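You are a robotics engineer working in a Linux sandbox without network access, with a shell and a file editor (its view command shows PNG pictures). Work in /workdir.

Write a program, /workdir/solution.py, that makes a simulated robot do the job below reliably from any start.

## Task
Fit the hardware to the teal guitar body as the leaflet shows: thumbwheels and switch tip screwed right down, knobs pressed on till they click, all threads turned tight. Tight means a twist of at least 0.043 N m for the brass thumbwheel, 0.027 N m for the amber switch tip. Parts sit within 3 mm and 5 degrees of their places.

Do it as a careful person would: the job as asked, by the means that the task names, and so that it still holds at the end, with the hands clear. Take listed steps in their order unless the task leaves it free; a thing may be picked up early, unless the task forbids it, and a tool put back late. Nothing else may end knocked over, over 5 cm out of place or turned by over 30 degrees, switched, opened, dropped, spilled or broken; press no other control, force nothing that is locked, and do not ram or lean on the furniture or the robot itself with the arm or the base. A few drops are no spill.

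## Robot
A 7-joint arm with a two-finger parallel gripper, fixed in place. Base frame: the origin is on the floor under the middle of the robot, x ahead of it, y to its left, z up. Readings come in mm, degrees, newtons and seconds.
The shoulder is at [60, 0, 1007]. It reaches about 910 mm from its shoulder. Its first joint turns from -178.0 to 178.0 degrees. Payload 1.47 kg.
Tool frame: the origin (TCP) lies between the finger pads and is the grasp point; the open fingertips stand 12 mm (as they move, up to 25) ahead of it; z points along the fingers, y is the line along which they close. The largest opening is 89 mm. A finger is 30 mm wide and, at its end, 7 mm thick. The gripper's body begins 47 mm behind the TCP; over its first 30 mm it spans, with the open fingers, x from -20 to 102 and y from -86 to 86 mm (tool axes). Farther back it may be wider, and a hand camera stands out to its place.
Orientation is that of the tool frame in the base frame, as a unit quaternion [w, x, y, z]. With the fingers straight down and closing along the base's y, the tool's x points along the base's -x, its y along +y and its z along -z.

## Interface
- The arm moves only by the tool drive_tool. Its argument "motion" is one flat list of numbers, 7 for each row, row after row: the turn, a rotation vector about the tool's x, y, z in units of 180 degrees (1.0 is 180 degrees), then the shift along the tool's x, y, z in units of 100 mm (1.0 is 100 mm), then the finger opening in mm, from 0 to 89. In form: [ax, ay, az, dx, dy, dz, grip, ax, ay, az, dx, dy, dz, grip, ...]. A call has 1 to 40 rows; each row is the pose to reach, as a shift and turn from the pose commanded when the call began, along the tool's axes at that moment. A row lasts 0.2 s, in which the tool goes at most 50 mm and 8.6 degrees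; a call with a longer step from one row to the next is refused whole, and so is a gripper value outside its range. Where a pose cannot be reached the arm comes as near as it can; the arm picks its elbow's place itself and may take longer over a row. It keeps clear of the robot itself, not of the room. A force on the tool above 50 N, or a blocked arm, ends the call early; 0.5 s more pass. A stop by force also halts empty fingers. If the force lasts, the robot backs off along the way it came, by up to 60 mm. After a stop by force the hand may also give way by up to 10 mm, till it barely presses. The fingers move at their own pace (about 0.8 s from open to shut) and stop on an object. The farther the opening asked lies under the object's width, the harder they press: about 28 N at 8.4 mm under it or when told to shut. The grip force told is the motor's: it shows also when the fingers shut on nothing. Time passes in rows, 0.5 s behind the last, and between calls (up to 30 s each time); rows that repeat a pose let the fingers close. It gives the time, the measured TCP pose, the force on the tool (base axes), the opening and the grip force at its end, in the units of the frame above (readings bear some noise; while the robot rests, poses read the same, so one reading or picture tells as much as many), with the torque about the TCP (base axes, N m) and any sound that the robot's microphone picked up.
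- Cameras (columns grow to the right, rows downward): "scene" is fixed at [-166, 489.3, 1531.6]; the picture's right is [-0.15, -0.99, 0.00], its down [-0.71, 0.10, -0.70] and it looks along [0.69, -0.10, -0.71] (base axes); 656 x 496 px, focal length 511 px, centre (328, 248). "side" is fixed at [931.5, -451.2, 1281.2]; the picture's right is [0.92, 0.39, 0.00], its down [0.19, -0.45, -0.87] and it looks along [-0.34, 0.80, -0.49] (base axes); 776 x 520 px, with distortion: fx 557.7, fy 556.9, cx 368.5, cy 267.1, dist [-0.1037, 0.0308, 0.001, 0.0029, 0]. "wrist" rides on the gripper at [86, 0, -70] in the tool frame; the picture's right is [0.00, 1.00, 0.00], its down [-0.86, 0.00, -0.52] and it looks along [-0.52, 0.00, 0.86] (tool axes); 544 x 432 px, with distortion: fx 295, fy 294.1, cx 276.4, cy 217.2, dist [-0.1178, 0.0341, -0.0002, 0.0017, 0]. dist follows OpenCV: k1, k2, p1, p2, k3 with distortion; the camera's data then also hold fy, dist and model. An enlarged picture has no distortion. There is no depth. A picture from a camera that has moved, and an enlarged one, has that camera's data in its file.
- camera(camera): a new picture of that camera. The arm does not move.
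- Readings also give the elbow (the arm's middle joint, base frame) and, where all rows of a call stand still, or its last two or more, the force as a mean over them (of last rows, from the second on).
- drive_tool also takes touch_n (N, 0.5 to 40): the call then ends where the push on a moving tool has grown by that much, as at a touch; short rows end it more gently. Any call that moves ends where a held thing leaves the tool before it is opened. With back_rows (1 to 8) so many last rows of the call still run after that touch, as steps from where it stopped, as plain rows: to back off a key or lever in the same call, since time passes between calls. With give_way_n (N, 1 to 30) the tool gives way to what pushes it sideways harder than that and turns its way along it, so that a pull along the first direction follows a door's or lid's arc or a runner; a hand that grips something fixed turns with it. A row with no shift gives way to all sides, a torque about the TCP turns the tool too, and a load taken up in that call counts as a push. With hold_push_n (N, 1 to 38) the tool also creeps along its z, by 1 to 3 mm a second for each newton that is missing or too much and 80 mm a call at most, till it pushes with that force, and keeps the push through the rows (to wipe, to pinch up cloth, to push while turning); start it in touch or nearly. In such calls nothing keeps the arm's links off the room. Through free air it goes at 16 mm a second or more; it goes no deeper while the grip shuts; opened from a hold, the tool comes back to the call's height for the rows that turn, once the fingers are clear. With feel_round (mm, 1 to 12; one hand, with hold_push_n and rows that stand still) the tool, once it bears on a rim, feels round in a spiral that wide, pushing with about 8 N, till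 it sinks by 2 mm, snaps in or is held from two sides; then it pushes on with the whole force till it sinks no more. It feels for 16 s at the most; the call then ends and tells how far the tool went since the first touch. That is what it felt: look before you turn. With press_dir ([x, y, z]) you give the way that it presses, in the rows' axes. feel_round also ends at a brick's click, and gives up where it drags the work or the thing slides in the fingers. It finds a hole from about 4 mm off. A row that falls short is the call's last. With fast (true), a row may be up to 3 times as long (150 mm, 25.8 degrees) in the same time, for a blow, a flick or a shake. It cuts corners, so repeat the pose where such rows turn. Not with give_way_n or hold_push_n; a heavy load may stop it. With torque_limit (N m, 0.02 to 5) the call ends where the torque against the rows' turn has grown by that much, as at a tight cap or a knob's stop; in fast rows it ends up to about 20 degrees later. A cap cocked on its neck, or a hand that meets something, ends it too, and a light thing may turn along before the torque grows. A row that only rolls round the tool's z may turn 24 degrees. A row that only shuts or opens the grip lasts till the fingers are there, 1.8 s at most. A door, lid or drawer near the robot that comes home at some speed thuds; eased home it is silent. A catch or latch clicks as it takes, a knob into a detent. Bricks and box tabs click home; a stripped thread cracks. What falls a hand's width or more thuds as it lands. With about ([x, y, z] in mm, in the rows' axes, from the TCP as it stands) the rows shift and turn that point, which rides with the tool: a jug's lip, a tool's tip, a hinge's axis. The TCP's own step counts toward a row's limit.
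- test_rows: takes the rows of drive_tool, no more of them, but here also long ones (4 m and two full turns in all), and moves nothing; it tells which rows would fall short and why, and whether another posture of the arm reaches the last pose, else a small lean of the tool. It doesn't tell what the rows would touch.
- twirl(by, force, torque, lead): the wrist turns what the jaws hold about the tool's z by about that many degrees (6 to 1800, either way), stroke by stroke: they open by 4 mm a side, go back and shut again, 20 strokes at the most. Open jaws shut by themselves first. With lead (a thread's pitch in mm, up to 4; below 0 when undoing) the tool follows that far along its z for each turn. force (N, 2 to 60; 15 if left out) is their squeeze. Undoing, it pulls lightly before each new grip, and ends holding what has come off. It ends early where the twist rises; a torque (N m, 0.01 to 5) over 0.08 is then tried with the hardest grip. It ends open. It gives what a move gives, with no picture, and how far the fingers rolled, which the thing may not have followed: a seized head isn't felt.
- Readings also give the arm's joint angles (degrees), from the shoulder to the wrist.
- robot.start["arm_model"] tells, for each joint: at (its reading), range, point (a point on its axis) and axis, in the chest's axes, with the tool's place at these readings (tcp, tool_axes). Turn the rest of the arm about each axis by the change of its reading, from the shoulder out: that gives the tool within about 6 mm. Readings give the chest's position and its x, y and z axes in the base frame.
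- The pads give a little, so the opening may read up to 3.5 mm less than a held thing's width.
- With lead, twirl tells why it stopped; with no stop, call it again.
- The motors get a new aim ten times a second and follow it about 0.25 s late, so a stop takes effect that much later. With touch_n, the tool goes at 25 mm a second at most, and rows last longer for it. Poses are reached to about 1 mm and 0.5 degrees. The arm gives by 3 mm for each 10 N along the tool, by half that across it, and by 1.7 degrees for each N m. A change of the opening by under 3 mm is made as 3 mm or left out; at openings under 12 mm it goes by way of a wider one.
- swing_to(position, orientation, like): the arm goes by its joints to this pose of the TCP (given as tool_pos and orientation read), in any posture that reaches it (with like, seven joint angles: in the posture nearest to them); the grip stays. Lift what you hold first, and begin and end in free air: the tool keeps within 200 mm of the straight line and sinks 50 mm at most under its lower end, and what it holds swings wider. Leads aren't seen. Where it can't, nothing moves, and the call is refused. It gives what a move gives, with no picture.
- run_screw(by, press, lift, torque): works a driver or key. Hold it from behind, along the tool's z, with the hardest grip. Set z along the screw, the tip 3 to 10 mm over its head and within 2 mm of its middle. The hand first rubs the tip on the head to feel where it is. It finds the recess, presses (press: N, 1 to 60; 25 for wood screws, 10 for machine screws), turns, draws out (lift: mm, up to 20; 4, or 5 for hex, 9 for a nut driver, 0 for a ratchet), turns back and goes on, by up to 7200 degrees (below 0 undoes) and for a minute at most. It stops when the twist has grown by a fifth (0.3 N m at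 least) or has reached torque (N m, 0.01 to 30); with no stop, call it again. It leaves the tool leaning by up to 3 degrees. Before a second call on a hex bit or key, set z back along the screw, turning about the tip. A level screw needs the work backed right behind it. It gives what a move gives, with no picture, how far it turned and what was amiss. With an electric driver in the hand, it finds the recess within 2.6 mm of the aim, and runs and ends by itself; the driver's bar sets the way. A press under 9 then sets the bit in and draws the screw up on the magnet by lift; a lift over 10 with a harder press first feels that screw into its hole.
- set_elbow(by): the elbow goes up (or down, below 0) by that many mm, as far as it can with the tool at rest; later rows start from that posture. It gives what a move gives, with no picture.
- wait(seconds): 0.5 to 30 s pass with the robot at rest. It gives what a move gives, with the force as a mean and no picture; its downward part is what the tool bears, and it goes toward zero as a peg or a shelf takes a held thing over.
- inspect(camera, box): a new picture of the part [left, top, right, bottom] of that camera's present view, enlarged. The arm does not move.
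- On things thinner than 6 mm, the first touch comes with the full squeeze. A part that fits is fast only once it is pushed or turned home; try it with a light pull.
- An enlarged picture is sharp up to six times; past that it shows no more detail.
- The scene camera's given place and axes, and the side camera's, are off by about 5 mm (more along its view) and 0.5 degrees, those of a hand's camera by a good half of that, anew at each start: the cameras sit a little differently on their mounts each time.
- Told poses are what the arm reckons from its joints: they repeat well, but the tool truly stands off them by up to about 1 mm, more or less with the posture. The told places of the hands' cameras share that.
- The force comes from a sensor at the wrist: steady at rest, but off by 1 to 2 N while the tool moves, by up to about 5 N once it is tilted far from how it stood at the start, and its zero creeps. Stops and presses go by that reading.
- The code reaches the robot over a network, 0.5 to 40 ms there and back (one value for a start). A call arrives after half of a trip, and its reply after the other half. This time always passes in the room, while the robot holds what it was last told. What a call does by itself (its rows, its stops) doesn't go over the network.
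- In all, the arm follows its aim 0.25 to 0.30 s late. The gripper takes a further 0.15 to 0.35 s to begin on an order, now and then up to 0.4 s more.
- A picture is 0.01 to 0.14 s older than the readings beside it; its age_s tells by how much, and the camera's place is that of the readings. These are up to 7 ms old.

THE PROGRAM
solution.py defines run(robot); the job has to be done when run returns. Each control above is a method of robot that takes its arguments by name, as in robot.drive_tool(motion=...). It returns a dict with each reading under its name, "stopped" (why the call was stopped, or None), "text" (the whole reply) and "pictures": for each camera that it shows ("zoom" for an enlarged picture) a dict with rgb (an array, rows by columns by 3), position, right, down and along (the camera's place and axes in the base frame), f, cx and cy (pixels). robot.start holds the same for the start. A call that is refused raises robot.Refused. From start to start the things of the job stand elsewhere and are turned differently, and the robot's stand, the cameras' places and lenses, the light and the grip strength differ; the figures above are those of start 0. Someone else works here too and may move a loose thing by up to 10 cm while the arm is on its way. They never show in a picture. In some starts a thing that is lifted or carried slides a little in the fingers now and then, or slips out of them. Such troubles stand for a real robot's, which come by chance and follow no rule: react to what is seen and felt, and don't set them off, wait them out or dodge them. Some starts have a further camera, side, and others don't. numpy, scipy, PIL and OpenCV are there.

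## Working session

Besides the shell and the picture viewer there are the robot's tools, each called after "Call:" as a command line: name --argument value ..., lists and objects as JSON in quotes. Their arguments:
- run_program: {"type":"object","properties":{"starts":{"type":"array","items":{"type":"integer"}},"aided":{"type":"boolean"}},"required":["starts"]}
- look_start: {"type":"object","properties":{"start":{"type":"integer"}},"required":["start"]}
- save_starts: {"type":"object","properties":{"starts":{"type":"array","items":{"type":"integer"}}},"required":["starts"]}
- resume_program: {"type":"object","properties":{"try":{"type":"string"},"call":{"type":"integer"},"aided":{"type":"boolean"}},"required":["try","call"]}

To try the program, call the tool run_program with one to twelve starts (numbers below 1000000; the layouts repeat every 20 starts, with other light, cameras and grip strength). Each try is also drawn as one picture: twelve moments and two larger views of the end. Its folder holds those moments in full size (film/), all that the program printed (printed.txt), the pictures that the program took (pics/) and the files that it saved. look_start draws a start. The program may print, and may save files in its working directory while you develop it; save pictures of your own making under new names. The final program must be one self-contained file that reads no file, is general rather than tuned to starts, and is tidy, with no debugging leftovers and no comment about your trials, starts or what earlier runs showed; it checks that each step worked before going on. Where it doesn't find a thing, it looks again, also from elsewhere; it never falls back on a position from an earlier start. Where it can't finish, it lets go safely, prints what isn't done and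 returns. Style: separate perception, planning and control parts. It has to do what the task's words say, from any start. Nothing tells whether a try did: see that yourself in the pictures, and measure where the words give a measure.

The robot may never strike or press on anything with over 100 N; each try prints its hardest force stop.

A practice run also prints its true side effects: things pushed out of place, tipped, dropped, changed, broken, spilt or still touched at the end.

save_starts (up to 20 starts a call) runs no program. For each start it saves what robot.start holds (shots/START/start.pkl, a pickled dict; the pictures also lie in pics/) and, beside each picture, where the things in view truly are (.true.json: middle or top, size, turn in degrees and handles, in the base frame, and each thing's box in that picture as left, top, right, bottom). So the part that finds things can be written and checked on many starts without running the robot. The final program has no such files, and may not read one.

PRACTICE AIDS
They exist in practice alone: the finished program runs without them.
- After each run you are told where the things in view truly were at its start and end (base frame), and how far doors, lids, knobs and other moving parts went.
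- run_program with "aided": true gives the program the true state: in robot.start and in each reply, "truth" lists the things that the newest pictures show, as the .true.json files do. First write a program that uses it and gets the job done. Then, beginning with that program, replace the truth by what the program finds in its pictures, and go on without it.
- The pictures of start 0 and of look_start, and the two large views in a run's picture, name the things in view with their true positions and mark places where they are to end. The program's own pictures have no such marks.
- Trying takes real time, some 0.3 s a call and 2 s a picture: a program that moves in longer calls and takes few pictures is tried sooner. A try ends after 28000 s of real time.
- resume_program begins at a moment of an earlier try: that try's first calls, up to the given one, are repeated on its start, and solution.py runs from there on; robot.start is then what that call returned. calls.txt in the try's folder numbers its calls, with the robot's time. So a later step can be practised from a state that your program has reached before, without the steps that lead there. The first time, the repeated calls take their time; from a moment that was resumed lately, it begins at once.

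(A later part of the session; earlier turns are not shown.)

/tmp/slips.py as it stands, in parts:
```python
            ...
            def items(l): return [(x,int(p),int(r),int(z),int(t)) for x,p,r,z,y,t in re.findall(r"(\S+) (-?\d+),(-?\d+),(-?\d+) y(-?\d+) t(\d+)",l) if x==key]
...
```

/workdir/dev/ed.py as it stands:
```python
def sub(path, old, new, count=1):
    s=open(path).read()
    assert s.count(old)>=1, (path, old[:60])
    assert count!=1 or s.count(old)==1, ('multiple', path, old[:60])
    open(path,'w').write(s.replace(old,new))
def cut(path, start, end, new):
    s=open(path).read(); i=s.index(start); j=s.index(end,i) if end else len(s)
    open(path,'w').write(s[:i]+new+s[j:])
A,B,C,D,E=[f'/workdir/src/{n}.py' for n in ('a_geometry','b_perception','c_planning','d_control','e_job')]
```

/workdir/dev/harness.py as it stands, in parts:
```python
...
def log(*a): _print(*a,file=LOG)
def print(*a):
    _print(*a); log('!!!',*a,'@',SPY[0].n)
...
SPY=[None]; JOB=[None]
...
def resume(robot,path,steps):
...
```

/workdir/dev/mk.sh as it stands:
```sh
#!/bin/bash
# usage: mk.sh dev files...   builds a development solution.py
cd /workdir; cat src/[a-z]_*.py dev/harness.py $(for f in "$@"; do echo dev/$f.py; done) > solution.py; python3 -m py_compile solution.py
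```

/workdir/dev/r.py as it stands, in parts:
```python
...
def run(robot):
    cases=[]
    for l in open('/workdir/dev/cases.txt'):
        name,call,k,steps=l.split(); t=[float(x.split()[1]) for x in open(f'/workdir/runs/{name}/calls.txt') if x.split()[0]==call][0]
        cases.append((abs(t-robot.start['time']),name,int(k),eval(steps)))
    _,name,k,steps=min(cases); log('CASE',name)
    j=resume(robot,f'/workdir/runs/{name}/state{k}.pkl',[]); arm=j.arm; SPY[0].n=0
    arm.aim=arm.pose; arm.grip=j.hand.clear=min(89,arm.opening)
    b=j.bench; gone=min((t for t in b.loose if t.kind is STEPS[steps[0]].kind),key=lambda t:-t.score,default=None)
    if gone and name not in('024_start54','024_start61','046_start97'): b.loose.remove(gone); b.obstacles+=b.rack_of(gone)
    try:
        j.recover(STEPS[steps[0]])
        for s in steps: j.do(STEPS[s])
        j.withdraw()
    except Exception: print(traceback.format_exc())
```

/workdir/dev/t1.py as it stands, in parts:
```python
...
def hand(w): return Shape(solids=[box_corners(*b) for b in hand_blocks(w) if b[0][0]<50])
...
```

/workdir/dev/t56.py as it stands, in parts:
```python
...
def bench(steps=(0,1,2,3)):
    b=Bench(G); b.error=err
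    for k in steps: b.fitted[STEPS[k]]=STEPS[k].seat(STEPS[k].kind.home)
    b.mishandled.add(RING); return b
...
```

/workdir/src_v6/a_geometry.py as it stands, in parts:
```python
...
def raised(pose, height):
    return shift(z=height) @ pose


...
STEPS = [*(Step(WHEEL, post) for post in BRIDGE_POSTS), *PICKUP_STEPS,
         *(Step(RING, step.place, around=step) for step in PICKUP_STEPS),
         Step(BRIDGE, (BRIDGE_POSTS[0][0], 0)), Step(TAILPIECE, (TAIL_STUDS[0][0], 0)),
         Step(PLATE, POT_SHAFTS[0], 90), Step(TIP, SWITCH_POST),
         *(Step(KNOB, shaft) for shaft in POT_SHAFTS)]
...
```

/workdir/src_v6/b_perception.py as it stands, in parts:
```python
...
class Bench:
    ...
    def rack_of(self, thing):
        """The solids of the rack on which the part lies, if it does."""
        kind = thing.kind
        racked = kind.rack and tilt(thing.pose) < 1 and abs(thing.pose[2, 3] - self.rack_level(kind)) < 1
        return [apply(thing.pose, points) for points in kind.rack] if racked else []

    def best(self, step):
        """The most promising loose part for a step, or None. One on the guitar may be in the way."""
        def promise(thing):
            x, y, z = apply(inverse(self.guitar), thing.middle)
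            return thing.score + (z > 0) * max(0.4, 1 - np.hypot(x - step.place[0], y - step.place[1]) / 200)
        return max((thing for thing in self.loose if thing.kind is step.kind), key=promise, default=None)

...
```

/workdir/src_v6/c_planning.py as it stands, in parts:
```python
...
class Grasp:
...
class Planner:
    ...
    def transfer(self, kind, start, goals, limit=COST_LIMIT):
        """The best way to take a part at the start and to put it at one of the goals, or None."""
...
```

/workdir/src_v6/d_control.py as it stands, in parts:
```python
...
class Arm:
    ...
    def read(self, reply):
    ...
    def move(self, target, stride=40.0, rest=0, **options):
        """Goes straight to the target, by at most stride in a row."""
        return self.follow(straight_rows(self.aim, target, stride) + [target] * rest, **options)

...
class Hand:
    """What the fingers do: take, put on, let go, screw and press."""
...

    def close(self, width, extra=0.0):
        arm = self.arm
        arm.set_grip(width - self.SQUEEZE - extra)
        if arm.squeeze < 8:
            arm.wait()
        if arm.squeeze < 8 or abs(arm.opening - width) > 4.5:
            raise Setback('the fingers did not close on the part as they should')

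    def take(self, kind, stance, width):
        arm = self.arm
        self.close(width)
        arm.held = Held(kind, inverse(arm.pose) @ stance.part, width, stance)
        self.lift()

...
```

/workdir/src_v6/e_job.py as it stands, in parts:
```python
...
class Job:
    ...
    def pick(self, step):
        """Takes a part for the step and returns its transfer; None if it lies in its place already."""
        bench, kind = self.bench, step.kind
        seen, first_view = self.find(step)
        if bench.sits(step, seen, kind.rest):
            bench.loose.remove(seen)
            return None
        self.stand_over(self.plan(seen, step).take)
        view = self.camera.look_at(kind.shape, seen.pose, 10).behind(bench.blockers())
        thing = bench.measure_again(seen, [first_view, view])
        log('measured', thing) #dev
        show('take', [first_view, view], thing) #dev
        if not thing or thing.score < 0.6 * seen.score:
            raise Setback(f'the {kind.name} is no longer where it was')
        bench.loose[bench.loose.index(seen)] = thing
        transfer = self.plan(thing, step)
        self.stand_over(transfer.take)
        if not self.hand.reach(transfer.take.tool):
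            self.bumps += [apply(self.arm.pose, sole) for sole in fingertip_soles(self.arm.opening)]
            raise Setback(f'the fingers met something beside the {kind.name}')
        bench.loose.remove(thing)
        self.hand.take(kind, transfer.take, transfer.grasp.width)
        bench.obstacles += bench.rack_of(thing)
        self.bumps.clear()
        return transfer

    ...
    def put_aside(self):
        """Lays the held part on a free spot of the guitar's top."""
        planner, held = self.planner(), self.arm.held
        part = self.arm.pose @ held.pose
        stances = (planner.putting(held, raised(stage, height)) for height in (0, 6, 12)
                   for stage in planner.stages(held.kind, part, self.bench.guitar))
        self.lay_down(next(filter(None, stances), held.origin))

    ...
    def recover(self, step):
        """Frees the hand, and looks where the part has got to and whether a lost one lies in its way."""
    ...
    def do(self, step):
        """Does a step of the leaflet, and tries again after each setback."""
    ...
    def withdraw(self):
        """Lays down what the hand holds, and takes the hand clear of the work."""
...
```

View /workdir/view/a.png

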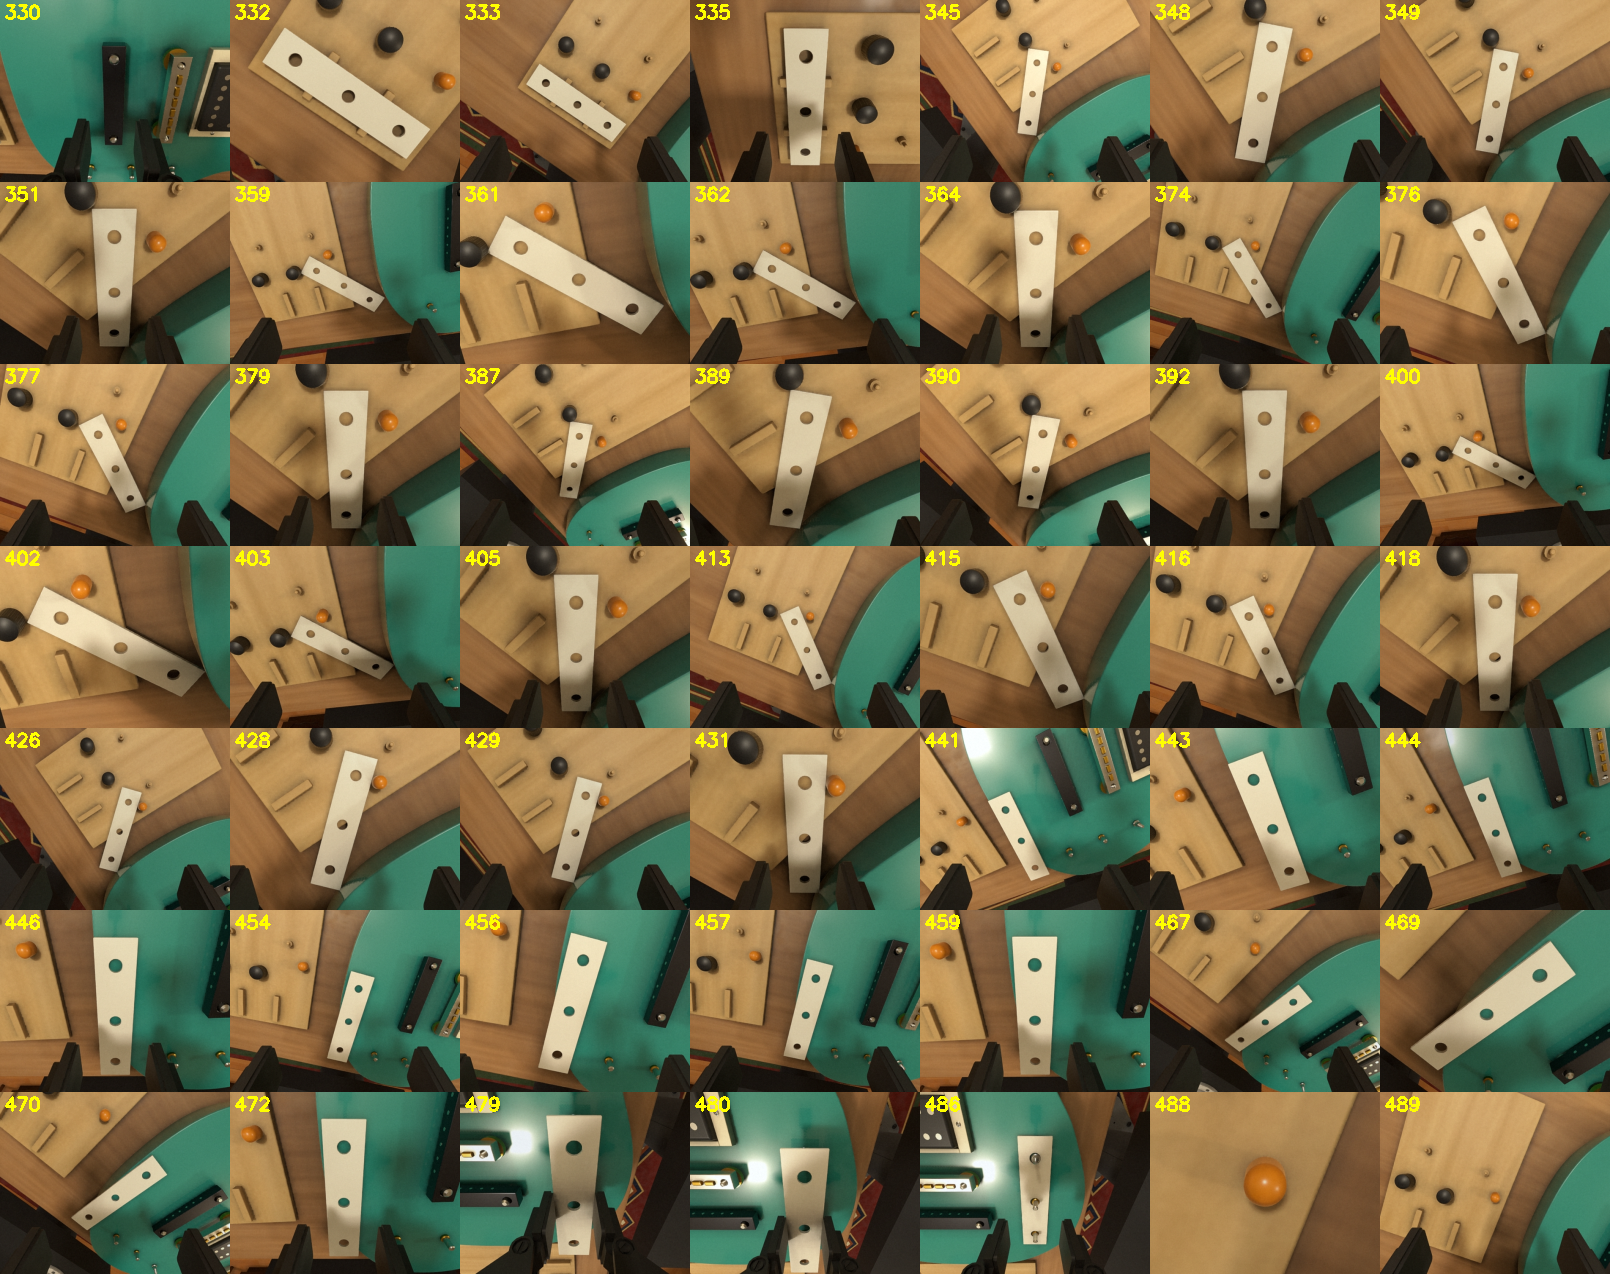

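```bash
cd /workdir && sed -n 335,452p src/a_geometry.py; grep -n "def fingertip_reach" -A12 src/a_geometry.py;  grep -n "def fingertip_soles" -A12 src/*.py
```

```text
    colour: str
    shape: Shape
    holds: tuple
    entry: float            # how high over the guitar's top it meets its posts or its rim,
    rest: float             # how high it comes to rest when it is put on,
    home: float             # and how high it ends
    round: bool = False
    rack: tuple = ()        # the peg or the rails on which it may be laid out
    twist: float = 0.0      # the twist in N m at which its thread is tight
    clicks: bool = False
    reversible: bool = False    # it is the same either way up
    chamfer: float = 0.0    # where its faces differ only by a chamfer round the hole's lower end: its radius

    @property
    def spins(self):
        """The turns about its z axis that leave the part as it is."""
        return [turn(z=angle) for angle in range(0, 360, 15 if self.round else 180)]

    @property
    def rack_height(self):
        return -self.rack[0][:, 2].min()

    @property
    def rolls(self):
        return self.round and self.shape.high[2] > self.shape.high[0]

    @property
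    def tumbles(self):
        """Whether it is a block that can rest on any of its six faces."""
        return bool(not self.round and self.shape.high[2] > 10)

    @property
    def rollovers(self):
        """The angles about its y axis by which it may lie otherwise than its outline suggests."""
        return (90, 180, 270) if self.tumbles else (180,) if self.clicks else ()

    @cached_property
    def lays(self):
        """Its poses on the level 0: upright, upside down, on either side and on either end."""
        poses = [pose @ shift(*-self.shape.middle) for pose in LAY_TURNS]
        return [raised(pose, -apply(pose, self.shape.bounds())[:, 2].min()) for pose in poses]

    @property
    def least_score(self):
        """How much of its outline has to show; less where its colour gives it away."""
        return 0.4 if self.colour == 'black' else 0.52

    def is_lying(self, pose):
        return self.round and abs(tilt(pose) - 90) < 45

    def lay(self, pose):
        """The number of the lay that is nearest to the pose."""
        if self.tumbles:
            return int(np.argmax([pose[2, :3] @ lay[2, :3] for lay in self.lays]))
        return ENDS[0] if self.is_lying(pose) else UPSIDE_DOWN if tilt(pose) > 90 else UPRIGHT

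    def rolled(self, pose, angle):
        """The pose after the part has been turned on the spot about its y axis."""
        return pose @ shift(*self.shape.middle) @ turn(y=angle) @ shift(*-self.shape.middle)


def pickup_kind(name, colour):
    holds = Hold(38, 66, (2, 24)), Hold(70, 34, (2, 24), lengthwise=True, cost=0.6)
    return Kind(name, colour, pickup_shape(), holds, entry=0, rest=-12, home=-12)


BLACK_PICKUP = pickup_kind('black pickup', 'black')
GOLD_PICKUP = pickup_kind('gold pickup', 'gold')
RING = Kind('pickup ring', 'grey', ring_shape(),
            (Hold(47, 92, (0, 7.4)), Hold(10.2, 24, (0, 7.4), True, offset=40.85, cost=2.0)),
            entry=14.5, rest=0, home=0)
SADDLES = box_corners((0,), 10.4 * (np.arange(6) - 2.5), (12.45,))
BRIDGE = Kind('bridge', 'grey',
              bar_shape(6.9, 43.9, 10.7, (-37, 37), 2.8,
                        SADDLES[:, None] + box_corners((-2, 2), (-3.8, 3.8), (-1.75, 1.75))),
              (Hold(14, 88, (0, 10.7)),), entry=24, rest=9, home=9)
TAILPIECE = Kind('tailpiece', 'grey', bar_shape(8.9, 50.9, 12.9, (-41, 41), 4.3),
                 (Hold(18, 102, (0, 12.9)),), entry=21, rest=3, home=3, reversible=True)
PLATE = Kind('control plate', 'grey', bar_shape(16, 70, 3, (-50, 0, 50), 5.25),
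             (Hold(32, 140, (0, 3)),), entry=18, rest=0, home=0,
             rack=tuple(box_corners((-23, 23), (y - 4, y + 4), (-8, 0)) for y in (-27, 27)))
WHEEL = Kind('thumbwheel', 'gold',
             Shape([circle_points(radius, z) for radius in (10, 2.2) for z in (0, 5)],
                   [turned_points([(10, 0), (10, 5)])], spacing=1.0),
             (Hold(20, 2, (0, 5)),), entry=24, rest=7, home=4, round=True, twist=0.043, chamfer=2.6,
             rack=(turned_points([(4, -7), (2, 5)]),))
TIP = Kind('switch tip', 'amber',
           Shape([circle_points(2.9, 0)],
                 [turned_points([(6.2, 0), (6.2, 14.9), (4.8, 17), (3.1, 18.4), (0.1, 19)])], spacing=0.7),
           (Hold(12.4, 2, (0, 14)),), entry=18, rest=10.5, home=8, round=True, twist=0.027)
KNOB = Kind('knob', 'black',
            Shape([circle_points(r, z) for r, z in ((9.45, 15.7), (9.45, 0), (4.25, 0), (3.3, 0))],
                  [turned_points([(9.8, 0), (9.85, 7.5), (9.45, 15.7), (7.6, 17), (5, 18), (0.1, 19.1)])],
                  spacing=1.0),
            (Hold(19.8, 2, (0, 14)),), entry=17, rest=5.5, home=3.5, round=True, clicks=True)
UNFASTENED = RING, BLACK_PICKUP, GOLD_PICKUP, BRIDGE, TAILPIECE
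KINDS = PLATE, *UNFASTENED, WHEEL, KNOB, TIP


@dataclass(frozen=True)
class Step:
    """A step of the leaflet: a part, and its place in the guitar's frame."""
    kind: Kind
    place: tuple
    yaw: float = 0.0
    around: 'Step' = None   # the part that this one goes round

    def seat(self, height):
        return shift(*self.place, height) @ turn(z=self.yaw)


PICKUP_STEPS = Step(BLACK_PICKUP, CAVITIES[0]), Step(GOLD_PICKUP, CAVITIES[1])
STEPS = [*(Step(WHEEL, post) for post in BRIDGE_POSTS), *PICKUP_STEPS,
         *(Step(RING, step.place, around=step) for step in PICKUP_STEPS),
         Step(BRIDGE, (BRIDGE_POSTS[0][0], 0)), Step(TAILPIECE, (TAIL_STUDS[0][0], 0)),
         Step(PLATE, POT_SHAFTS[0], 90), Step(TIP, SWITCH_POST),
         *(Step(KNOB, shaft) for shaft in POT_SHAFTS)]

454:def fingertip_reach(opening):
455-    """How far the fingertips stand ahead of the TCP; they swing on 55 mm links."""
456-    return float(np.sqrt(55 ** 2 - (opening / 2 - 9) ** 2) - 30)
457-
458-
459-HAND_BODY = [((-38, 38), (-52, 52), (-300, -47)), ((60, 104), (-22, 22), (-100, -55))]
460-
461-
462-def finger_blocks(opening):
463-    """The fingers as boxes in the tool frame: pads, backs and links."""
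464-    tip, half = fingertip_reach(opening), opening / 2
465-    return [block for s in (-1, 1) for block in (
466-        ((-15, 15), (s * half, s * (half + 7)), (tip - 42, tip)),
src/a_geometry.py:483:def fingertip_soles(opening):
src/a_geometry.py-484-    """The end faces of the two fingers, a little proud."""
src/a_geometry.py-485-    end, half = fingertip_reach(opening) - 0.5, opening / 2
src/a_geometry.py-486-    return [box_corners((-15, 15), (s * (half + 1), s * (half + 7)), (end,)) for s in (-1, 1)]
src/a_geometry.py-487-
src/a_geometry.py-488-
src/a_geometry.py-489-def fingertips_shape(opening):
src/a_geometry.py-490-    """The ends of the fingers' plates and pads; they serve to calibrate the hand's camera."""
src/a_geometry.py-491-    def slab(half_x, ys, end):
src/a_geometry.py-492-        arc = [(half_x - 3 + 3 * np.cos(a), end - 3 + 3 * np.sin(a))
src/a_geometry.py-493-               for a in np.radians([0, 30, 60, 90])]
src/a_geometry.py-494-        return [(s * x, y, z) for x, z in arc + [(half_x, end - 17)] for y in ys for s in (-1, 1)]
src/a_geometry.py-495-
```

```bash
cd /workdir && sed -n 95,412p src/c_planning.py
```

```text
        angle = abs(change[1] - change[3]) + np.linalg.norm(pose_step(inverse(leans[0]) @ leans[1]))
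        count, poses = int(max(length, 5 * angle) / stride) + 1, []
        for share in np.arange(1, count + 1) / count:
            radius, bearing, z, roll = polar[0] + share * change
            position = apply(shift(*self.shoulder[:2], z) @ turn(z=bearing), (radius, 0, 0))
            poses.append(tool_pose(position, bearing - roll) @ between(*leans, share))
        return poses

    def solve(self, target):
        """Joint angles, elbow up and well inside their ranges, or None."""
        joints = np.array([self.bearing(target[:3, 3]), 20, 0, 80, 0, 70, self.roll(target)])
        low, high = self.low + 8, self.high - 8
        low[3] = 32
        for _ in range(40):
            pose, points, axes = self.forward(joints)
            error = np.r_[(target - pose)[:3, 3] / 300,
                          Rotation.from_matrix(target[:3, :3] @ pose[:3, :3].T).as_rotvec()]
            if np.linalg.norm(error) < 1e-3:
                return joints
            slopes = np.vstack([np.cross(axes, pose[:3, 3] - points).T / 300, axes.T])
            step = np.degrees(slopes.T @ np.linalg.solve(slopes @ slopes.T + 1e-3 * np.eye(6), error))
            joints = np.clip(joints + step * min(1, 20 / abs(step).max()), low, high)
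        return None

    def strain(self, pose):
        """A cost that grows as the wrist nears its stops or straightens; infinite out of reach."""
        key = tuple(np.round(np.r_[pose[:3, 3] / 12, pose[:3, 1:3].ravel() * 12]))
        if key not in self.postures:
            self.postures[key] = self.solve(pose) if abs(self.roll(pose)) < 140 else None
        joints = self.postures[key]
        if joints is None or abs(joints[4]) > 90 or abs(joints[6]) > 152:
            return np.inf
        return 0.4 * (joints[6] / 140) ** 2 + 0.4 * (joints[4] / 75) ** 2 + np.clip((22 - joints[5]) / 12, 0, 3)

    def elbow_sag(self, joints):
        """How far the elbow stands beside the upright plane through the shoulder and the wrist."""
        _, (_, shoulder, _, elbow, _, wrist, _), _ = self.forward(joints)
        return abs((elbow - shoulder) @ unit(np.cross(wrist - shoulder, (0, 0, 1))))


@dataclass
class Grasp:
    tool: np.ndarray    # the tool's pose in the part's frame
    width: float
    cost: float = 0.0


def pad_contact(tool, width, face):
    """The points of a face that the pad covers."""
    x, _, z = apply(inverse(tool), face).T
    end = fingertip_reach(width) - 1.1
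    return face[(abs(x) < 14) & (z < end) & (z > end - 28)]


def leaning_hand(pitch, width):
    """The hand closing along x at this pitch, and the corners of its fingertips."""
    tool = tool_pose((0, 0, 0), 90, pitch)
    return tool, apply(tool, box_corners((-15, 15), (0,), (fingertip_reach(width),)))


def standing_tools(kind, hold):
    """The hand at a standing part: leaning, deep or shallow, off the middle; each with its cost."""
    strip = box_corners((0,), np.arange(-60, 61, 2), hold.levels)
    floors = np.arange(-3, hold.heights[1] - 1, 0.5 if hold.heights[1] < 8 else 1.5)
    slides = np.arange(-12, 13, 3) if kind.round else np.arange(-2, 3) * hold.length / 8
    for pitch, floor in itertools.product((0, 15, -15, 30, -30, 42, -42, 55, -55), floors):
        tool, corners = leaning_hand(pitch, hold.width)
        tool = raised(tool, floor - corners[:, 2].min())
        covered = pad_contact(tool, hold.width, strip)
        for slide in slides if len(covered) else ():
            yield shift(y=slide - covered[:, 1].mean()) @ tool, abs(slide) / 25 + abs(pitch) / 60


def lying_tools(hold):
    """The hand at a round part on its side: a corner of the fingertips reaches toward the floor."""
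    radius = hold.width / 2
    gaps = [gap for gap in (0.6, 1.5, 3, 5.5) if gap < radius - 3]
    for side, pitch, gap, height in itertools.product(
            (1, -1), (30, 36, 42, 48, 55, 62, 70, 90), gaps, np.arange(2, 15, 1.5)):
        tool, corners = leaning_hand(side * pitch, hold.width)
        _, y, z = corners.mean(0) if pitch == 90 else corners[(side * corners[:, 1]).argmax()]
        cost = abs(height - np.mean(hold.heights)) / 25 + (gap > 3)
        yield shift(0, side * (radius - gap) - y, height - z) @ tool, cost


def endwise_grasps(kind):
    """Grasps on the two ends of a round part on its side."""
    radius, _, length = kind.shape.high
    for depth, slide in itertools.product((radius - 1, 2.5), (0, -5, 5, -10, 10)):
        tool = shift(slide, depth - fingertip_reach(length), length / 2) @ turn(x=-90)
        yield Grasp(tool, length, 2.5 + abs(slide) / 25 + 1 / depth)


@lru_cache(maxsize=None)
def grasps(kind, lay):
    """The ways to close the fingers on a part in this lay, best first; more contact makes a better grasp."""
    lying, holds, lays = kind.round and lay in ENDS, kind.holds, [lay]
    if lay in SIDES:
        holds, lays = [Hold(kind.shape.high[2], holds[0].length, (0, holds[0].width))], SIDES
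    if lay in ENDS:
        lays = [UPRIGHT] + [UPSIDE_DOWN] * bool(kind.chamfer)
    found = list(endwise_grasps(kind)) if lying and kind.rolls else []
    for hold, floor in itertools.product(holds, lays):
        frame = inverse(kind.lays[floor]) @ turn(z=90 * hold.lengthwise) @ shift(x=hold.offset)
        face = box_corners((0,), np.arange(1 - hold.length / 2, hold.length / 2), hold.levels)
        for tool, cost in lying_tools(hold) if lying else standing_tools(kind, hold):
            contact = pad_contact(tool, hold.width, face)
            length, height = np.ptp(contact, axis=0)[1:] + 0.5 if len(contact) else (0, 0)
            if height > 0.4 and (kind.round or length > 5):
                cost += hold.cost + 4 / min(height, 12) + (0 if kind.round else 6 / length)
                found.append(Grasp(frame @ tool, hold.width, cost))
    return sorted(found, key=lambda grasp: grasp.cost)


def points_down(tool):
    """Whether the fingers point down, and close about level, well enough to work at the table."""
    return abs(tool[2, 1]) <= 0.6 and tool[2, 2] < -0.05


def way_up(tool):
    """The steepest direction in which the hand can move with its pads in their planes."""
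    return unit(np.array([0, 0, 1]) - tool[:3, 1] * tool[2, 1])


def levelled(thing):
    """The part's pose if it did not lean sideways."""
    across, along = unit(thing.pose[:3, 0] * (1, 1, 0)), thing.pose[:3, 1]
    up = unit(np.cross(across, along))
    pose = shift(*thing.middle)
    pose[:3, :3] = np.c_[across, np.cross(up, across), up]
    return pose @ shift(*-thing.kind.shape.middle)


@dataclass
class Stance:
    """The hand round a part."""
    part: np.ndarray
    tool: np.ndarray
    opening: float
    clearance: float    # of the fingertips, over what lies under them
    cost: float


@dataclass
class Transfer:
    grasp: Grasp
    take: Stance
    put: Stance
    staged: bool = False    # the part is only laid down, to be taken again another way

    @property
    def cost(self):
        return self.grasp.cost + self.take.cost + self.put.cost


def staged(transfer):
    return transfer and replace(transfer, staged=True)


class Planner:
    """Finds poses of the hand that are in reach and clear of the relief."""
    COST_LIMIT = 12.0
    SLACK = 1.5     # a part may be let go this far over where it comes to rest
    STAGES = (-135, 95), (-60, 105), (110, -90), (120, 90)     # free spots on the guitar's top,
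    RIM_STAGES = (-162, 0), (-156, 55), (-156, -55)            # and some that a level hand can get at

    def __init__(self, kinematics, relief):
        self.kinematics, self.relief = kinematics, relief

    def stance(self, part, grasp):
        """The hand at the part with as much room as there is; reach is not checked."""
        tool = part @ grasp.tool
        slope = abs(tool[2, 1])
        if not points_down(tool):
            return None
        closed = self.relief.clearance(apply(tool, hand_points(round(grasp.width))), 1)
        if closed < 0.2:
            return None
        way = [shift(*way_up(tool) * height) @ tool for height in ((0, 12, 24) if slope > 0.1 else (0,))]
        stances = []
        for spare, margin, cost in ((12, 3, 0.0), (8, 2, 0.3), (5, 1, 0.8)):
            opening = min(89, round(grasp.width + spare))
            room = min(closed, *(self.relief.clearance(apply(pose, hand_points(opening)), margin)
                                 for pose in way))
            if room >= 0.2:
                cost += 3 * max(0, -0.2 - tool[2, 0])     # the camera would see things edge-on
                cost += 7 * (tool[2, 2] > -0.4)    # a nearly level hand is the last resort
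                cost += 3 * slope + 0.5 * max(0, 1.5 - room) + 0.08 * max(0, 4.5 - room)
                stances.append(Stance(part, tool, opening, room, cost))
        return min(stances, key=lambda stance: stance.cost, default=None)

    def best_stance(self, parts, grasp, limit=np.inf):
        """The cheapest stance under the limit, for a part in any of these poses."""
        best = None
        for part in sorted(parts, key=lambda part: abs(self.kinematics.roll(part @ grasp.tool))):
            stance = self.stance(part, grasp)
            if stance and stance.cost < limit:
                stance.cost += self.kinematics.strain(raised(stance.tool, 60))
                if stance.cost < limit:
                    best, limit = stance, stance.cost
        return best

    def goals(self, kind, pose):
        return [raised(pose, self.SLACK) @ spin for spin in kind.spins]

    def putting(self, held, goal, near=None):
        """The stance for a part as it sits in the hand, turned as it is at near if that can be."""
        grasp = Grasp(inverse(held.pose), held.width)
        goals = self.goals(held.kind, goal)
        choices = [goals] if near is None else [[min(goals, key=lambda pose: turn_between(pose, near))], goals]
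        stances = (self.best_stance([raised(pose, extra) for pose in poses], grasp)
                   for poses in choices for extra in (0, 1.5, 3))
        return next(filter(None, stances), None)

    def transfer(self, kind, start, goals, limit=COST_LIMIT):
        """The best way to take a part at the start and to put it at one of the goals, or None."""
        starts = [start @ spin for spin in kind.spins]
        best = None
        for grasp in grasps(kind, kind.lay(start)):
            if grasp.cost >= limit:
                break
            fitting = [goal for goal in goals if points_down(goal @ grasp.tool)]
            take = fitting and self.best_stance(starts, grasp, limit - grasp.cost)
            put = take and self.best_stance(fitting, grasp, limit - grasp.cost - take.cost)
            if put:
                best = Transfer(grasp, take, put)
                limit = best.cost - 0.1
        return best

    def is_free(self, points, margin):
        """Whether the points lie over a level patch with nothing on it."""
        return np.ptp(self.relief.under(points, margin)) == 0

    def stages(self, kind, start, guitar):
        """Poses on the guitar's top in which a part could be laid down on its way."""
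        for spot in self.STAGES:
            place = guitar @ shift(*spot)
            poses = [place, place @ turn(z=90)]
            if kind.is_lying(start):
                yaw = self.kinematics.bearing(place[:3, 3]) - 90
                poses = [shift(*place[:3, 3]) @ turn(z=yaw + off) @ shift(z=kind.shape.high[0]) @ turn(x=90)
                         for off in (-62, 62, -40, 40, 0)]
            for pose in poses:
                if self.is_free(apply(pose, kind.shape.shell), 6):
                    yield pose

    def turning_over(self, thing, guitar):
        """The next transfer for a wheel that is not right side up, or a knob that is upside down; or None.

        A wheel is let go leaning so that it falls the right way. What is upside down is first laid on its side,
        and before that put where there is room, if need be.
        """
        kind = thing.kind

        def goals(spots, lean, height):
            places = [guitar @ shift(*spot, height) for spot in spots]
            return [place @ turn(z=yaw) @ turn(x=lean) @ shift(*-kind.shape.middle) @ turn(z=spin)
                    for place in places if self.is_free(apply(place, circle_points(15, 0)), 12)
                    for yaw in range(0, 360, 20) for spin in (0, 180)]

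        choices = [] if kind.rolls else [goals(self.STAGES, 45, 11), goals(self.STAGES, 45, 17)]
        choices += [goals(self.STAGES + self.RIM_STAGES * (not kind.rolls), 96, 11.5),
                    goals(self.STAGES, 180, kind.shape.middle[2] + self.SLACK)]
        return next(filter(None, (self.transfer(kind, thing.pose, choice) for choice in choices)), None)

    def laying(self, kind, start, lay, guitar, limit=COST_LIMIT):
        """The transfer of a block into this lay on the guitar's top; onto its end only if it can go on from there."""
        poses = [guitar @ shift(*spot) @ turn(z=yaw) @ kind.lays[lay]
                 for spot in self.STAGES for yaw in range(-90, 91, 30)]
        goals = [goal for pose in poses if self.is_free(apply(pose, kind.shape.shell), 6)
                 and (lay not in ENDS or self.laying(kind, pose, UPRIGHT, guitar, 5))
                 for goal in self.goals(kind, pose)]
        return self.transfer(kind, start, goals, limit)

    def righting(self, thing, guitar):
        """The next transfer for a block that is not right side up, or None.

        It is stood on end, and then laid down the right way. First it is laid where there is room, if need be.
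        """
        kind, lay = thing.kind, thing.kind.lay(thing.pose)
        if lay in ENDS:
            return self.laying(kind, thing.pose, UPRIGHT, guitar)
        limit = 5 if thing.middle[2] < guitar[2, 3] else self.COST_LIMIT
        return self.laying(kind, thing.pose, ENDS[0], guitar, limit) or self.laying(kind, thing.pose, lay, guitar)

    def route(self, thing, seat, guitar):
        """The transfer to the seat or, if that is awkward, to a stage on the way; None if there is neither."""
        kind = thing.kind
        if kind.round and tilt(thing.pose) > (135 if kind.rolls else 45):
            return staged(self.turning_over(thing, guitar))
        if kind.tumbles and kind.lay(thing.pose) != UPRIGHT:
            return staged(self.righting(thing, guitar))
        seats = self.goals(kind, seat)
        direct = self.transfer(kind, thing.pose, seats)
        limit = direct.cost - 1 if direct else np.inf
        if limit < 2.5:
            return direct
        onward = ((self.transfer(kind, stage, seats), stage) for stage in self.stages(kind, thing.pose, guitar))
        stages = itertools.islice((pair for pair in onward if pair[0]), 5)
        for second, stage in sorted(stages, key=lambda pair: pair[0].cost):
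            for start in (thing.pose, levelled(thing)):
                first = self.transfer(kind, start, self.goals(kind, stage))
                if first and first.cost + second.cost < limit:
                    return staged(first)
        return direct

    def shove(self, guitar, point):
        """The shut hand 6 mm off the guitar's flank near the point, and the way to the flank; or None."""
        rim, along = resample(apply(guitar, OUTLINE), 10)
        distances = np.linalg.norm((rim - point)[:, :2], axis=1)
        for k, side in itertools.product(np.argsort(distances), (0, 180)):
            inward = np.cross(along[k], (0, 0, 1))
            tool = tool_pose(rim[k] - 21 * inward + (0, 0, fingertip_reach(0) - 11), heading(inward) + side)
            if distances[k] < 60 and self.relief.clearance(apply(tool, hand_points(0)), 3) > 2 and (
                    self.kinematics.strain(tool) < 2):
                return tool, inward
        return None
```

```bash
cd /workdir && cat > dev/cap.py <<'EOF'

Job.ATTEMPTS=10
EOF
dev/mk.sh cap
```

```text
(no output)
```

Call:
run_program --starts '[124,119]' --aided true

```text
start 124: the program ran to its end; ended at 738 s after 427 calls; force stops 0; side effects: none; picture: runs/050_start124/film.png
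truly, at the start (base frame, mm): teal guitar body middle [421.0, -123.0, 773.0], turned -88.0 degrees; black bridge pickup middle [490.0, -410.0, 761.0], turned -90.0 degrees; cream pickup ring middle [370.0, -410.0, 752.0], turned -90.0 degrees; gold neck pickup middle [536.0, -487.0, 761.0], turned 63.0 degrees; cream pickup ring middle [311.0, -531.0, 750.0], turned -47.0 degrees; six-saddle bridge middle [478.0, 219.0, 755.0], turned 3.0 degrees; black tailpiece middle [524.0, 222.0, 754.0], turned 3.0 degrees; white control plate middle [332.0, 212.0, 757.0], turned -87.0 degrees; brass thumbwheel middle [432.0, 257.0, 757.0], turned -87.0 degrees; black dome knob middle [383.0, 269.0, 757.0], turned -87.0 degrees; brass thumbwheel middle [436.0, 177.0, 757.0], turned -87.0 degrees; black dome knob middle [386.0, 215.0, 757.0], turned -87.0 degrees; amber switch tip middle [389.0, 160.0, 757.0], turned -87.0 degrees; hardware board middle [422.0, 216.0, 750.0], turned -87.0 degrees
truly, at the end (base frame, mm): teal guitar body middle [419.0, -124.0, 773.0], turned -88.0 degrees; black bridge pickup middle [420.0, -110.0, 783.0], turned -88.0 degrees; cream pickup ring middle [422.0, -195.0, 786.0], turned -88.0 degrees; gold neck pickup middle [422.0, -195.0, 783.0], turned 92.0 degrees; cream pickup ring middle [420.0, -111.0, 786.0], turned 92.0 degrees; six-saddle bridge middle [417.0, -58.0, 798.0], turned -88.0 degrees; black tailpiece middle [415.0, -8.0, 791.0], turned -88.0 degrees; white control plate middle [312.0, -34.0, 784.0], turned 92.0 degrees; brass thumbwheel middle [380.0, -59.0, 789.0], turned -141.0 degrees; black dome knob middle [310.0, 16.0, 795.0], turned -130.0 degrees; brass thumbwheel middle [454.0, -57.0, 789.0], turned -125.0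 degrees; black dome knob middle [311.0, -34.0, 795.0], turned -130.0 degrees; amber switch tip middle [313.0, -84.0, 799.0], turned -130.0 degrees; hardware board middle [422.0, 217.0, 750.0], turned -87.0 degrees; guitar hardware leaflet middle [794.0, -158.0, 873.0], turned -84.0 degrees; pickup board middle [430.0, -450.0, 744.0], turned -90.0 degrees
All the hardware is fitted.

start 119: the program ran to its end; ended at 822 s after 469 calls; force stops 0; side effects: none; picture: runs/050_start119/film.png
truly, at the start (base frame, mm): teal guitar body middle [375.0, 282.0, 773.0], turned -46.0 degrees; black bridge pickup middle [633.0, 130.0, 761.0], turned -42.0 degrees; cream pickup ring middle [552.0, 41.0, 752.0], turned -42.0 degrees; gold neck pickup middle [701.0, 98.0, 761.0], turned 102.0 degrees; cream pickup ring middle [612.0, -13.0, 752.0], turned -42.0 degrees; six-saddle bridge middle [184.0, 563.0, 755.0], turned 47.0 degrees; black tailpiece middle [215.0, 596.0, 754.0], turned 47.0 degrees; white control plate middle [83.0, 457.0, 757.0], turned -43.0 degrees; brass thumbwheel middle [124.0, 558.0, 757.0], turned -43.0 degrees; black dome knob middle [80.0, 534.0, 757.0], turned -43.0 degrees; brass thumbwheel middle [182.0, 503.0, 757.0], turned -43.0 degrees; black dome knob middle [120.0, 496.0, 757.0], turned -43.0 degrees; amber switch tip middle [183.0, 447.0, 754.0], turned 47.0 degrees; hardware board middle [145.0, 522.0, 750.0], turned -43.0 degrees
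truly, at the end (base frame, mm): teal guitar body middle [384.0, 273.0, 773.0], turned -46.0 degrees; black bridge pickup middle [375.0, 283.0, 783.0], turned -46.0 degrees; cream pickup ring middle [376.0, 283.0, 786.0], turned -46.0 degrees; gold neck pickup middle [434.0, 222.0, 783.0], turned 134.0 degrees; cream pickup ring middle [434.0, 223.0, 786.0], turned -46.0 degrees; six-saddle bridge middle [338.0, 319.0, 798.0], turned -45.0 degrees; black tailpiece middle [303.0, 356.0, 791.0], turned -46.0 degrees; white control plate middle [243.0, 267.0, 784.0], turned -46.0 degrees; brass thumbwheel middle [312.0, 294.0, 789.0], turned -89.0 degrees; black dome knob middle [209.0, 303.0, 795.0], turned -74.0 degrees; brass thumbwheel middle [365.0, 346.0, 789.0], turned -69.0 degrees; black dome knob middle [244.0, 267.0, 795.0], turned -73.0 degrees; amber switch tip middle [278.0, 231.0, 799.0], turned -126.0 degrees; hardware board middle [144.0, 522.0, 750.0], turned -44.0 degrees; guitar hardware leaflet middle [656.0, 510.0, 873.0], turned -48.0 degrees; pickup board middle [622.0, 59.0, 744.0], turned -42.0 degrees
Trying again: the fingers cannot get at the switch tip.
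All the hardware is fitted.
```

```bash
cd /workdir && sed -n 334,346p runs/049_start124/calls.txt; sed -n 430,442p runs/049_start124/calls.txt; cp runs/050_start124/state8.pkl runs/049_start124/; echo '049_start124 341 8 [8]' >> dev/cases.txt; dev/mk.sh r
```

```text
334 688.6 s drive_tool
335 688.6 s inspect
336 690.1 s drive_tool
337 693.5 s drive_tool
338 695.6 s drive_tool
339 697.0 s drive_tool
340 698.5 s drive_tool
341 701.1 s drive_tool
342 702.4 s drive_tool
343 704.0 s drive_tool
344 706.8 s drive_tool
345 706.8 s inspect
346 710.6 s set_elbow
430 867.1 s drive_tool
431 867.1 s inspect
432 869.0 s drive_tool
433 872.3 s drive_tool
434 874.7 s drive_tool
435 876.0 s drive_tool
436 877.5 s drive_tool
437 880.1 s drive_tool
438 881.7 s drive_tool
439 883.2 s drive_tool
440 885.4 s drive_tool
441 885.5 s inspect
442 891.0 s drive_tool
```

Call:
resume_program --try "049_start124" --call 341 --aided true

```text
start 124: the program ran to its end; ended at 746 s after 30 calls; force stops 0; side effects: none; picture: runs/051_start124/film.png
truly, at the start (base frame, mm): teal guitar body middle [421.0, -123.0, 773.0], turned -88.0 degrees; black bridge pickup middle [490.0, -410.0, 761.0], turned -90.0 degrees; cream pickup ring middle [370.0, -410.0, 752.0], turned -90.0 degrees; gold neck pickup middle [536.0, -487.0, 761.0], turned 63.0 degrees; cream pickup ring middle [311.0, -531.0, 750.0], turned -47.0 degrees; six-saddle bridge middle [478.0, 219.0, 755.0], turned 3.0 degrees; black tailpiece middle [524.0, 222.0, 754.0], turned 3.0 degrees; white control plate middle [332.0, 212.0, 757.0], turned -87.0 degrees; brass thumbwheel middle [432.0, 257.0, 757.0], turned -87.0 degrees; black dome knob middle [383.0, 269.0, 757.0], turned -87.0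 degrees; brass thumbwheel middle [436.0, 177.0, 757.0], turned -87.0 degrees; black dome knob middle [386.0, 215.0, 757.0], turned -87.0 degrees; amber switch tip middle [389.0, 160.0, 757.0], turned -87.0 degrees; hardware board middle [422.0, 216.0, 750.0], turned -87.0 degrees
truly, at the end (base frame, mm): teal guitar body middle [420.0, -123.0, 773.0], turned -88.0 degrees; black bridge pickup middle [420.0, -109.0, 783.0], turned -88.0 degrees; cream pickup ring middle [423.0, -194.0, 786.0], turned -88.0 degrees; gold neck pickup middle [423.0, -194.0, 783.0], turned 92.0 degrees; cream pickup ring middle [420.0, -109.0, 786.0], turned 92.0 degrees; six-saddle bridge middle [418.0, -58.0, 798.0], turned -88.0 degrees; black tailpiece middle [416.0, -7.0, 791.0], turned -88.0 degrees; white control plate middle [312.0, -33.0, 784.0], turned 92.0 degrees; brass thumbwheel middle [381.0, -58.0, 789.0], turned -124.0 degrees; black dome knob middle [384.0, 269.0, 757.0], turned -87.0 degrees; brass thumbwheel middle [455.0, -56.0, 789.0], turned -127.0 degrees; black dome knob middle [387.0, 214.0, 757.0], turned -87.0 degrees; amber switch tip middle [406.0, 156.0, 757.0], turned -81.0 degrees; hardware board middle [423.0, 216.0, 750.0], turned -87.0 degrees
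```

```bash
cd /workdir && dev/L 051_start124 0 40 260 | cut -c1-250
```

```text
CASE 049_start124
[1] drive 3r g26.2 t702.3 p[346.3,121.3,816.2] F[0.6,1.0,0.4] T0.01 w26.2/0.0
[2] drive 5r g26.2 t703.8 p[346.0,121.6,866.0] F[0.3,1.0,0.5] T0.0 w26.2/0.0
[3] drive 8r g89.0 t706.8 p[342.1,115.8,923.3] F[0.5,0.7,0.6] T0.01 w88.9/0.0
round [346.3 121.3 761.09] knob(-325.7,-22.6,-24.5 t0 s0.97) knob(-380.6,-23.7,-24.5 t0 s0.84) plate(-250.6,-59.9,-32.6 t0 s0.99) tip(-265.8,-4.9,-24.5 t0 s0.83)
STATE 8 call 4 cpu 3
===== control plate (-80, -105)
[5] set_e by=300 t710.0 p[342.0,116.0,923.6] F[0.5,1.2,0.5] T-0.01 w88.9/0.0 ['out of reach, approached as far as the arm can: row 1']
[6] drive 5r g89.0 t711.6 p[342.7,125.4,872.8] F[0.3,0.9,0.4] T-0.02 w88.9/0.1
lays [(0, 0.98, 185)]
examine plate(-250.6,-59.9,-32.6 t0 s0.99) plate(-250.7,-59.5,-32.7 t0 s0.98)
plan w32 f0.5 c4.2 o44/44 p0/0 r-25/81 at [351.34 138.85 772.98]
[9] drive 7r g44.0 t714.8 p[351.1,138.3,823.0] F[0.2,0.8,0.5] T0.01 w44.1/0.1
lays [(0, np.float64(0.98), 152)]
measured plate(-250.4,-59.8,-33.1 t0 s0.98)
plan w32 f1.0 c5.4 o44/44 p-0/0 r-25/81 at [350.98 138.58 773.02]
[11] drive 4r g44.0 t716.6 p[351.0,138.2,823.1] F[0.3,0.8,0.3] T0.01 w44.1/0.1
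[12] drive 14r g44.0 touch_n=4 t719.9 p[350.8,138.4,773.0] F[0.3,0.7,0.3] T0.01 w44.1/0.1
[13] drive 3r g26.0 t722.2 p[350.8,138.4,773.0] F[0.3,0.8,0.5] T0.01 w31.8/27.1
  T 14 plate 352,139,756 y-130 t0
[14] drive 4r g26.0 t723.5 p[350.8,138.3,779.5] F[0.6,1.2,0.2] T0.01 w31.8/27.3
  T 15 plate 351,139,766 y-130 t0
[15] drive 5r g26.0 t725.1 p[350.6,138.1,789.1] F[0.3,0.9,0.2] T0.01 w31.8/27.4
  T 16 plate 311,-23,816 y92 t0
[16] drive 22r g26.0 t730.2 p[310.8,-22.1,839.4] F[-0.3,0.7,0.0] T0.0 w31.8/27.8
held [-0.73 0.84 0. -0.36 -0.02 0.05] 0.88 [-0.73 0.85 0.01 -0.36 -0.05 0.05] 0.88
track [-0.43 1.81 -0.02 0. -0. -0.15] 0.68
seat [-0.15 0.01 0. -0. -0. 0. ] 0.83
  T 19 plate 313,-33,805 y92 t1 | board 430,-450,744 y-90 t0
[19] drive 5r g26.0 touch_n=5 t732.0 p[312.8,-31.1,828.8] F[0.2,0.9,0.2] T0.01 w31.8/28.0
[20] drive 3r g26.0 t733.2 p[312.9,-31.1,828.8] F[0.2,0.7,0.2] T0.0 w31.8/27.1
[21] drive 3r g26.0 t734.3 p[311.9,-31.5,828.9] F[0.3,1.0,0.0] T0.01 w31.8/27.8
[22] drive 3r g26.0 t735.5 p[312.7,-31.1,827.9] F[0.0,0.6,0.0] T0.01 w31.8/27.8
[23] drive 3r g26.0 t736.6 p[312.5,-31.0,828.9] F[0.3,0.6,0.2] T0.01 w31.8/27.2
  T 24 plate 313,-32,784 y92 t0
[24] drive 12r g26.0 touch_n=5 t739.8 p[313.1,-31.1,807.1] F[0.2,0.9,1.3] T0.0 w31.8/27.5 ['stopped in row 12: touch']
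[25] wait t740.8 p[312.1,-31.6,807.1] F[0.3,0.6,0.6] T0.01 w31.8/27.9
left -0.48 slack 1.1
[26] drive 3r g44.0 t742.4 p[312.1,-31.5,807.1] F[0.2,0.6,0.6] T0.0 w43.8/0.1
[27] drive 5r g44.0 t743.9 p[312.4,-31.1,857.5] F[-0.1,1.1,0.4] T0.01 w43.8/0.0
track [ 0.2 0.01 0. 0. 0. -0.01] 0.61
check [-0.3 0.05 -0.53 0.29 0.08 0.24] 0.99
[29] drive 4r g44.0 t745.5 p[311.9,-30.8,960.5] F[0.3,0.8,-0.1] T0.0 w43.8/0.2
```

```bash
cd /workdir && cat > /tmp/q3.py <<'EOF'
import glob,re,collections
C=collections.defaultdict(collections.Counter)
for d in sorted(glob.glob('/workdir/runs/03[1-9]_*')+glob.glob('/workdir/runs/0[45]*_*')):
    try: L=open(d+'/log.txt').read().split('\n')
    except: continue
    name=None;prev=''
    for l in L:
        if l.startswith('====='): name=l[6:l.index('(')-1]
        m=re.match(r'plan (STAGED )?w(\d+) f(-?[\d.]+)',l)
        if m and prev.startswith('measured'): C[name][float(m.group(3))]+=1
        if not l.startswith('   '): prev=l
for k in C: print(k,sorted(C[k].items()))
EOF
python3 /tmp/q3.py; grep -n "class Hold" -A16 src/a_geometry.py; grep -n "\.reach(" src/*.py
```

```text
thumbwheel [(-3.0, 70), (-1.5, 2), (4.6, 2), (6.1, 2), (8.3, 2), (13.2, 2)]
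black pickup [(3.1, 6), (4.6, 3), (5.3, 2), (6.1, 1), (6.8, 2), (8.3, 2), (12.1, 24), (13.2, 3), (15.0, 12)]
gold pickup [(3.1, 3), (5.3, 1), (6.8, 1), (12.0, 6), (12.1, 27), (13.2, 1), (15.0, 7), (15.1, 1)]
pickup ring [(-0.8, 2), (0.0, 22), (0.5, 13), (1.0, 36), (1.5, 33), (2.0, 4), (3.0, 3), (7.1, 2)]
bridge [(-2.3, 4), (0.0, 4), (1.5, 24), (3.0, 19), (4.5, 1), (6.0, 1), (6.4, 2), (7.1, 1)]
tailpiece [(0.0, 3), (1.5, 11), (3.0, 20), (4.5, 6), (6.4, 2), (6.5, 1)]
control plate [(-1.0, 31), (1.0, 1)]
switch tip [(-11.5, 1), (-10.6, 3), (-9.1, 1), (-8.5, 26), (-8.1, 1), (-7.0, 11), (-5.5, 1), (-4.0, 1), (-1.0, 1), (1.5, 19), (3.0, 16), (4.5, 10), (9.5, 1)]
knob [(-20.2, 2), (-15.7, 1), (-14.2, 1), (-8.5, 14), (-5.5, 17), (-5.1, 2), (-4.0, 3), (-3.6, 2), (-2.5, 1), (-1.5, 1), (-1.0, 1), (0.0, 1), (1.5, 121), (2.6, 1), (3.0, 2), (4.5, 7), (5.6, 1), (9.6, 1)]
None [(-2.1, 1), (1.5, 1)]
313:class Hold:
314-    """Two parallel faces by which the fingers can take a part."""
315-    width: float            # from one face to the other
316-    length: float
317-    heights: tuple          # from where to where the faces reach over the part's underside
318-    lengthwise: bool = False    # the fingers close along the part's y, not along its x
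319-    offset: float = 0.0     # from the part's middle, along the line of closing
320-    cost: float = 0.0
321-
322-    @property
323-    def levels(self):
324-        return np.arange(self.heights[0] + 0.25, self.heights[1], 0.5)
325-
326-
327-LAY_TURNS = turn(), turn(x=180), turn(y=90), turn(y=-90), turn(x=90), turn(x=-90)
328-UPRIGHT, UPSIDE_DOWN, SIDES, ENDS = 0, 1, (2, 3), (4, 5)
329-
src/d_control.py:247:        if not self.reach(tool_pose(grip_point, camera_side(arm.aim))):
src/e_job.py:201:            if self.hand.reach(tool):
src/e_job.py:227:        if not self.hand.reach(transfer.take.tool):
```

```bash
cd /workdir && python3 - <<'EOF'
import sys; sys.path.insert(0,'/workdir/dev')
from ed import *
sub(C,'''    width: float
    cost: float = 0.0


def pad_contact''','''    width: float
    cost: float = 0.0
    shallow: bool = False   # only the very ends of the pads bear on the part


def pad_contact''')
sub(C,"found.append(Grasp(frame @ tool, hold.width, cost))","found.append(Grasp(frame @ tool, hold.width, cost, shallow=not lying and height < 2.4))")
sub(D,'''    def close(self, width, extra=0.0):''','''    def touch_down(self):
        """Feels for the floor just under the fingertips, so that they get all the hold that a flat part offers."""
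        arm = self.arm
        start = arm.aim
        touched = not arm.move(raised(start, -6), stride=1, touch_n=3)
        arm.move(raised(arm.aim, 0.7) if touched else start, rest=2)

    def close(self, width, extra=0.0):''')
sub(E,'''        bench.loose.remove(thing)
        self.hand.take(''','''        if transfer.grasp.shallow:
            self.hand.touch_down()
        bench.loose.remove(thing)
        self.hand.take(''')
EOF
cat > dev/r2.py <<'EOF'

# ---------------- the flat plate is taken and laid down again several times, with a wrong idea of the heights
def run(robot):
    j=resume(robot,'/workdir/runs/049_start124/state8.pkl',[]); arm=j.arm; SPY[0].n=0; step=STEPS[8]
    arm.aim=arm.pose; arm.grip=j.hand.clear=min(89,arm.opening); b=j.bench
    gone=b.best(step); b.loose.remove(gone); b.obstacles+=b.rack_of(gone)
    reach=Hand.reach; OFF=[0]
    Hand.reach=lambda s,tool: reach(s,raised(tool,OFF[0]))
    try:
        j.recover(step)
        for off in (1.5,-1.0,1.0,0):
            OFF[0]=off; log('OFFSET',off)
            try: j.pick(step); j.put_aside()
            except Setback as e: print('failed',off,e); j.recover(step)
        j.do(step); j.withdraw()
    except Exception: print(traceback.format_exc())
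EOF
dev/mk.sh r2
```

```text
(no output)
```

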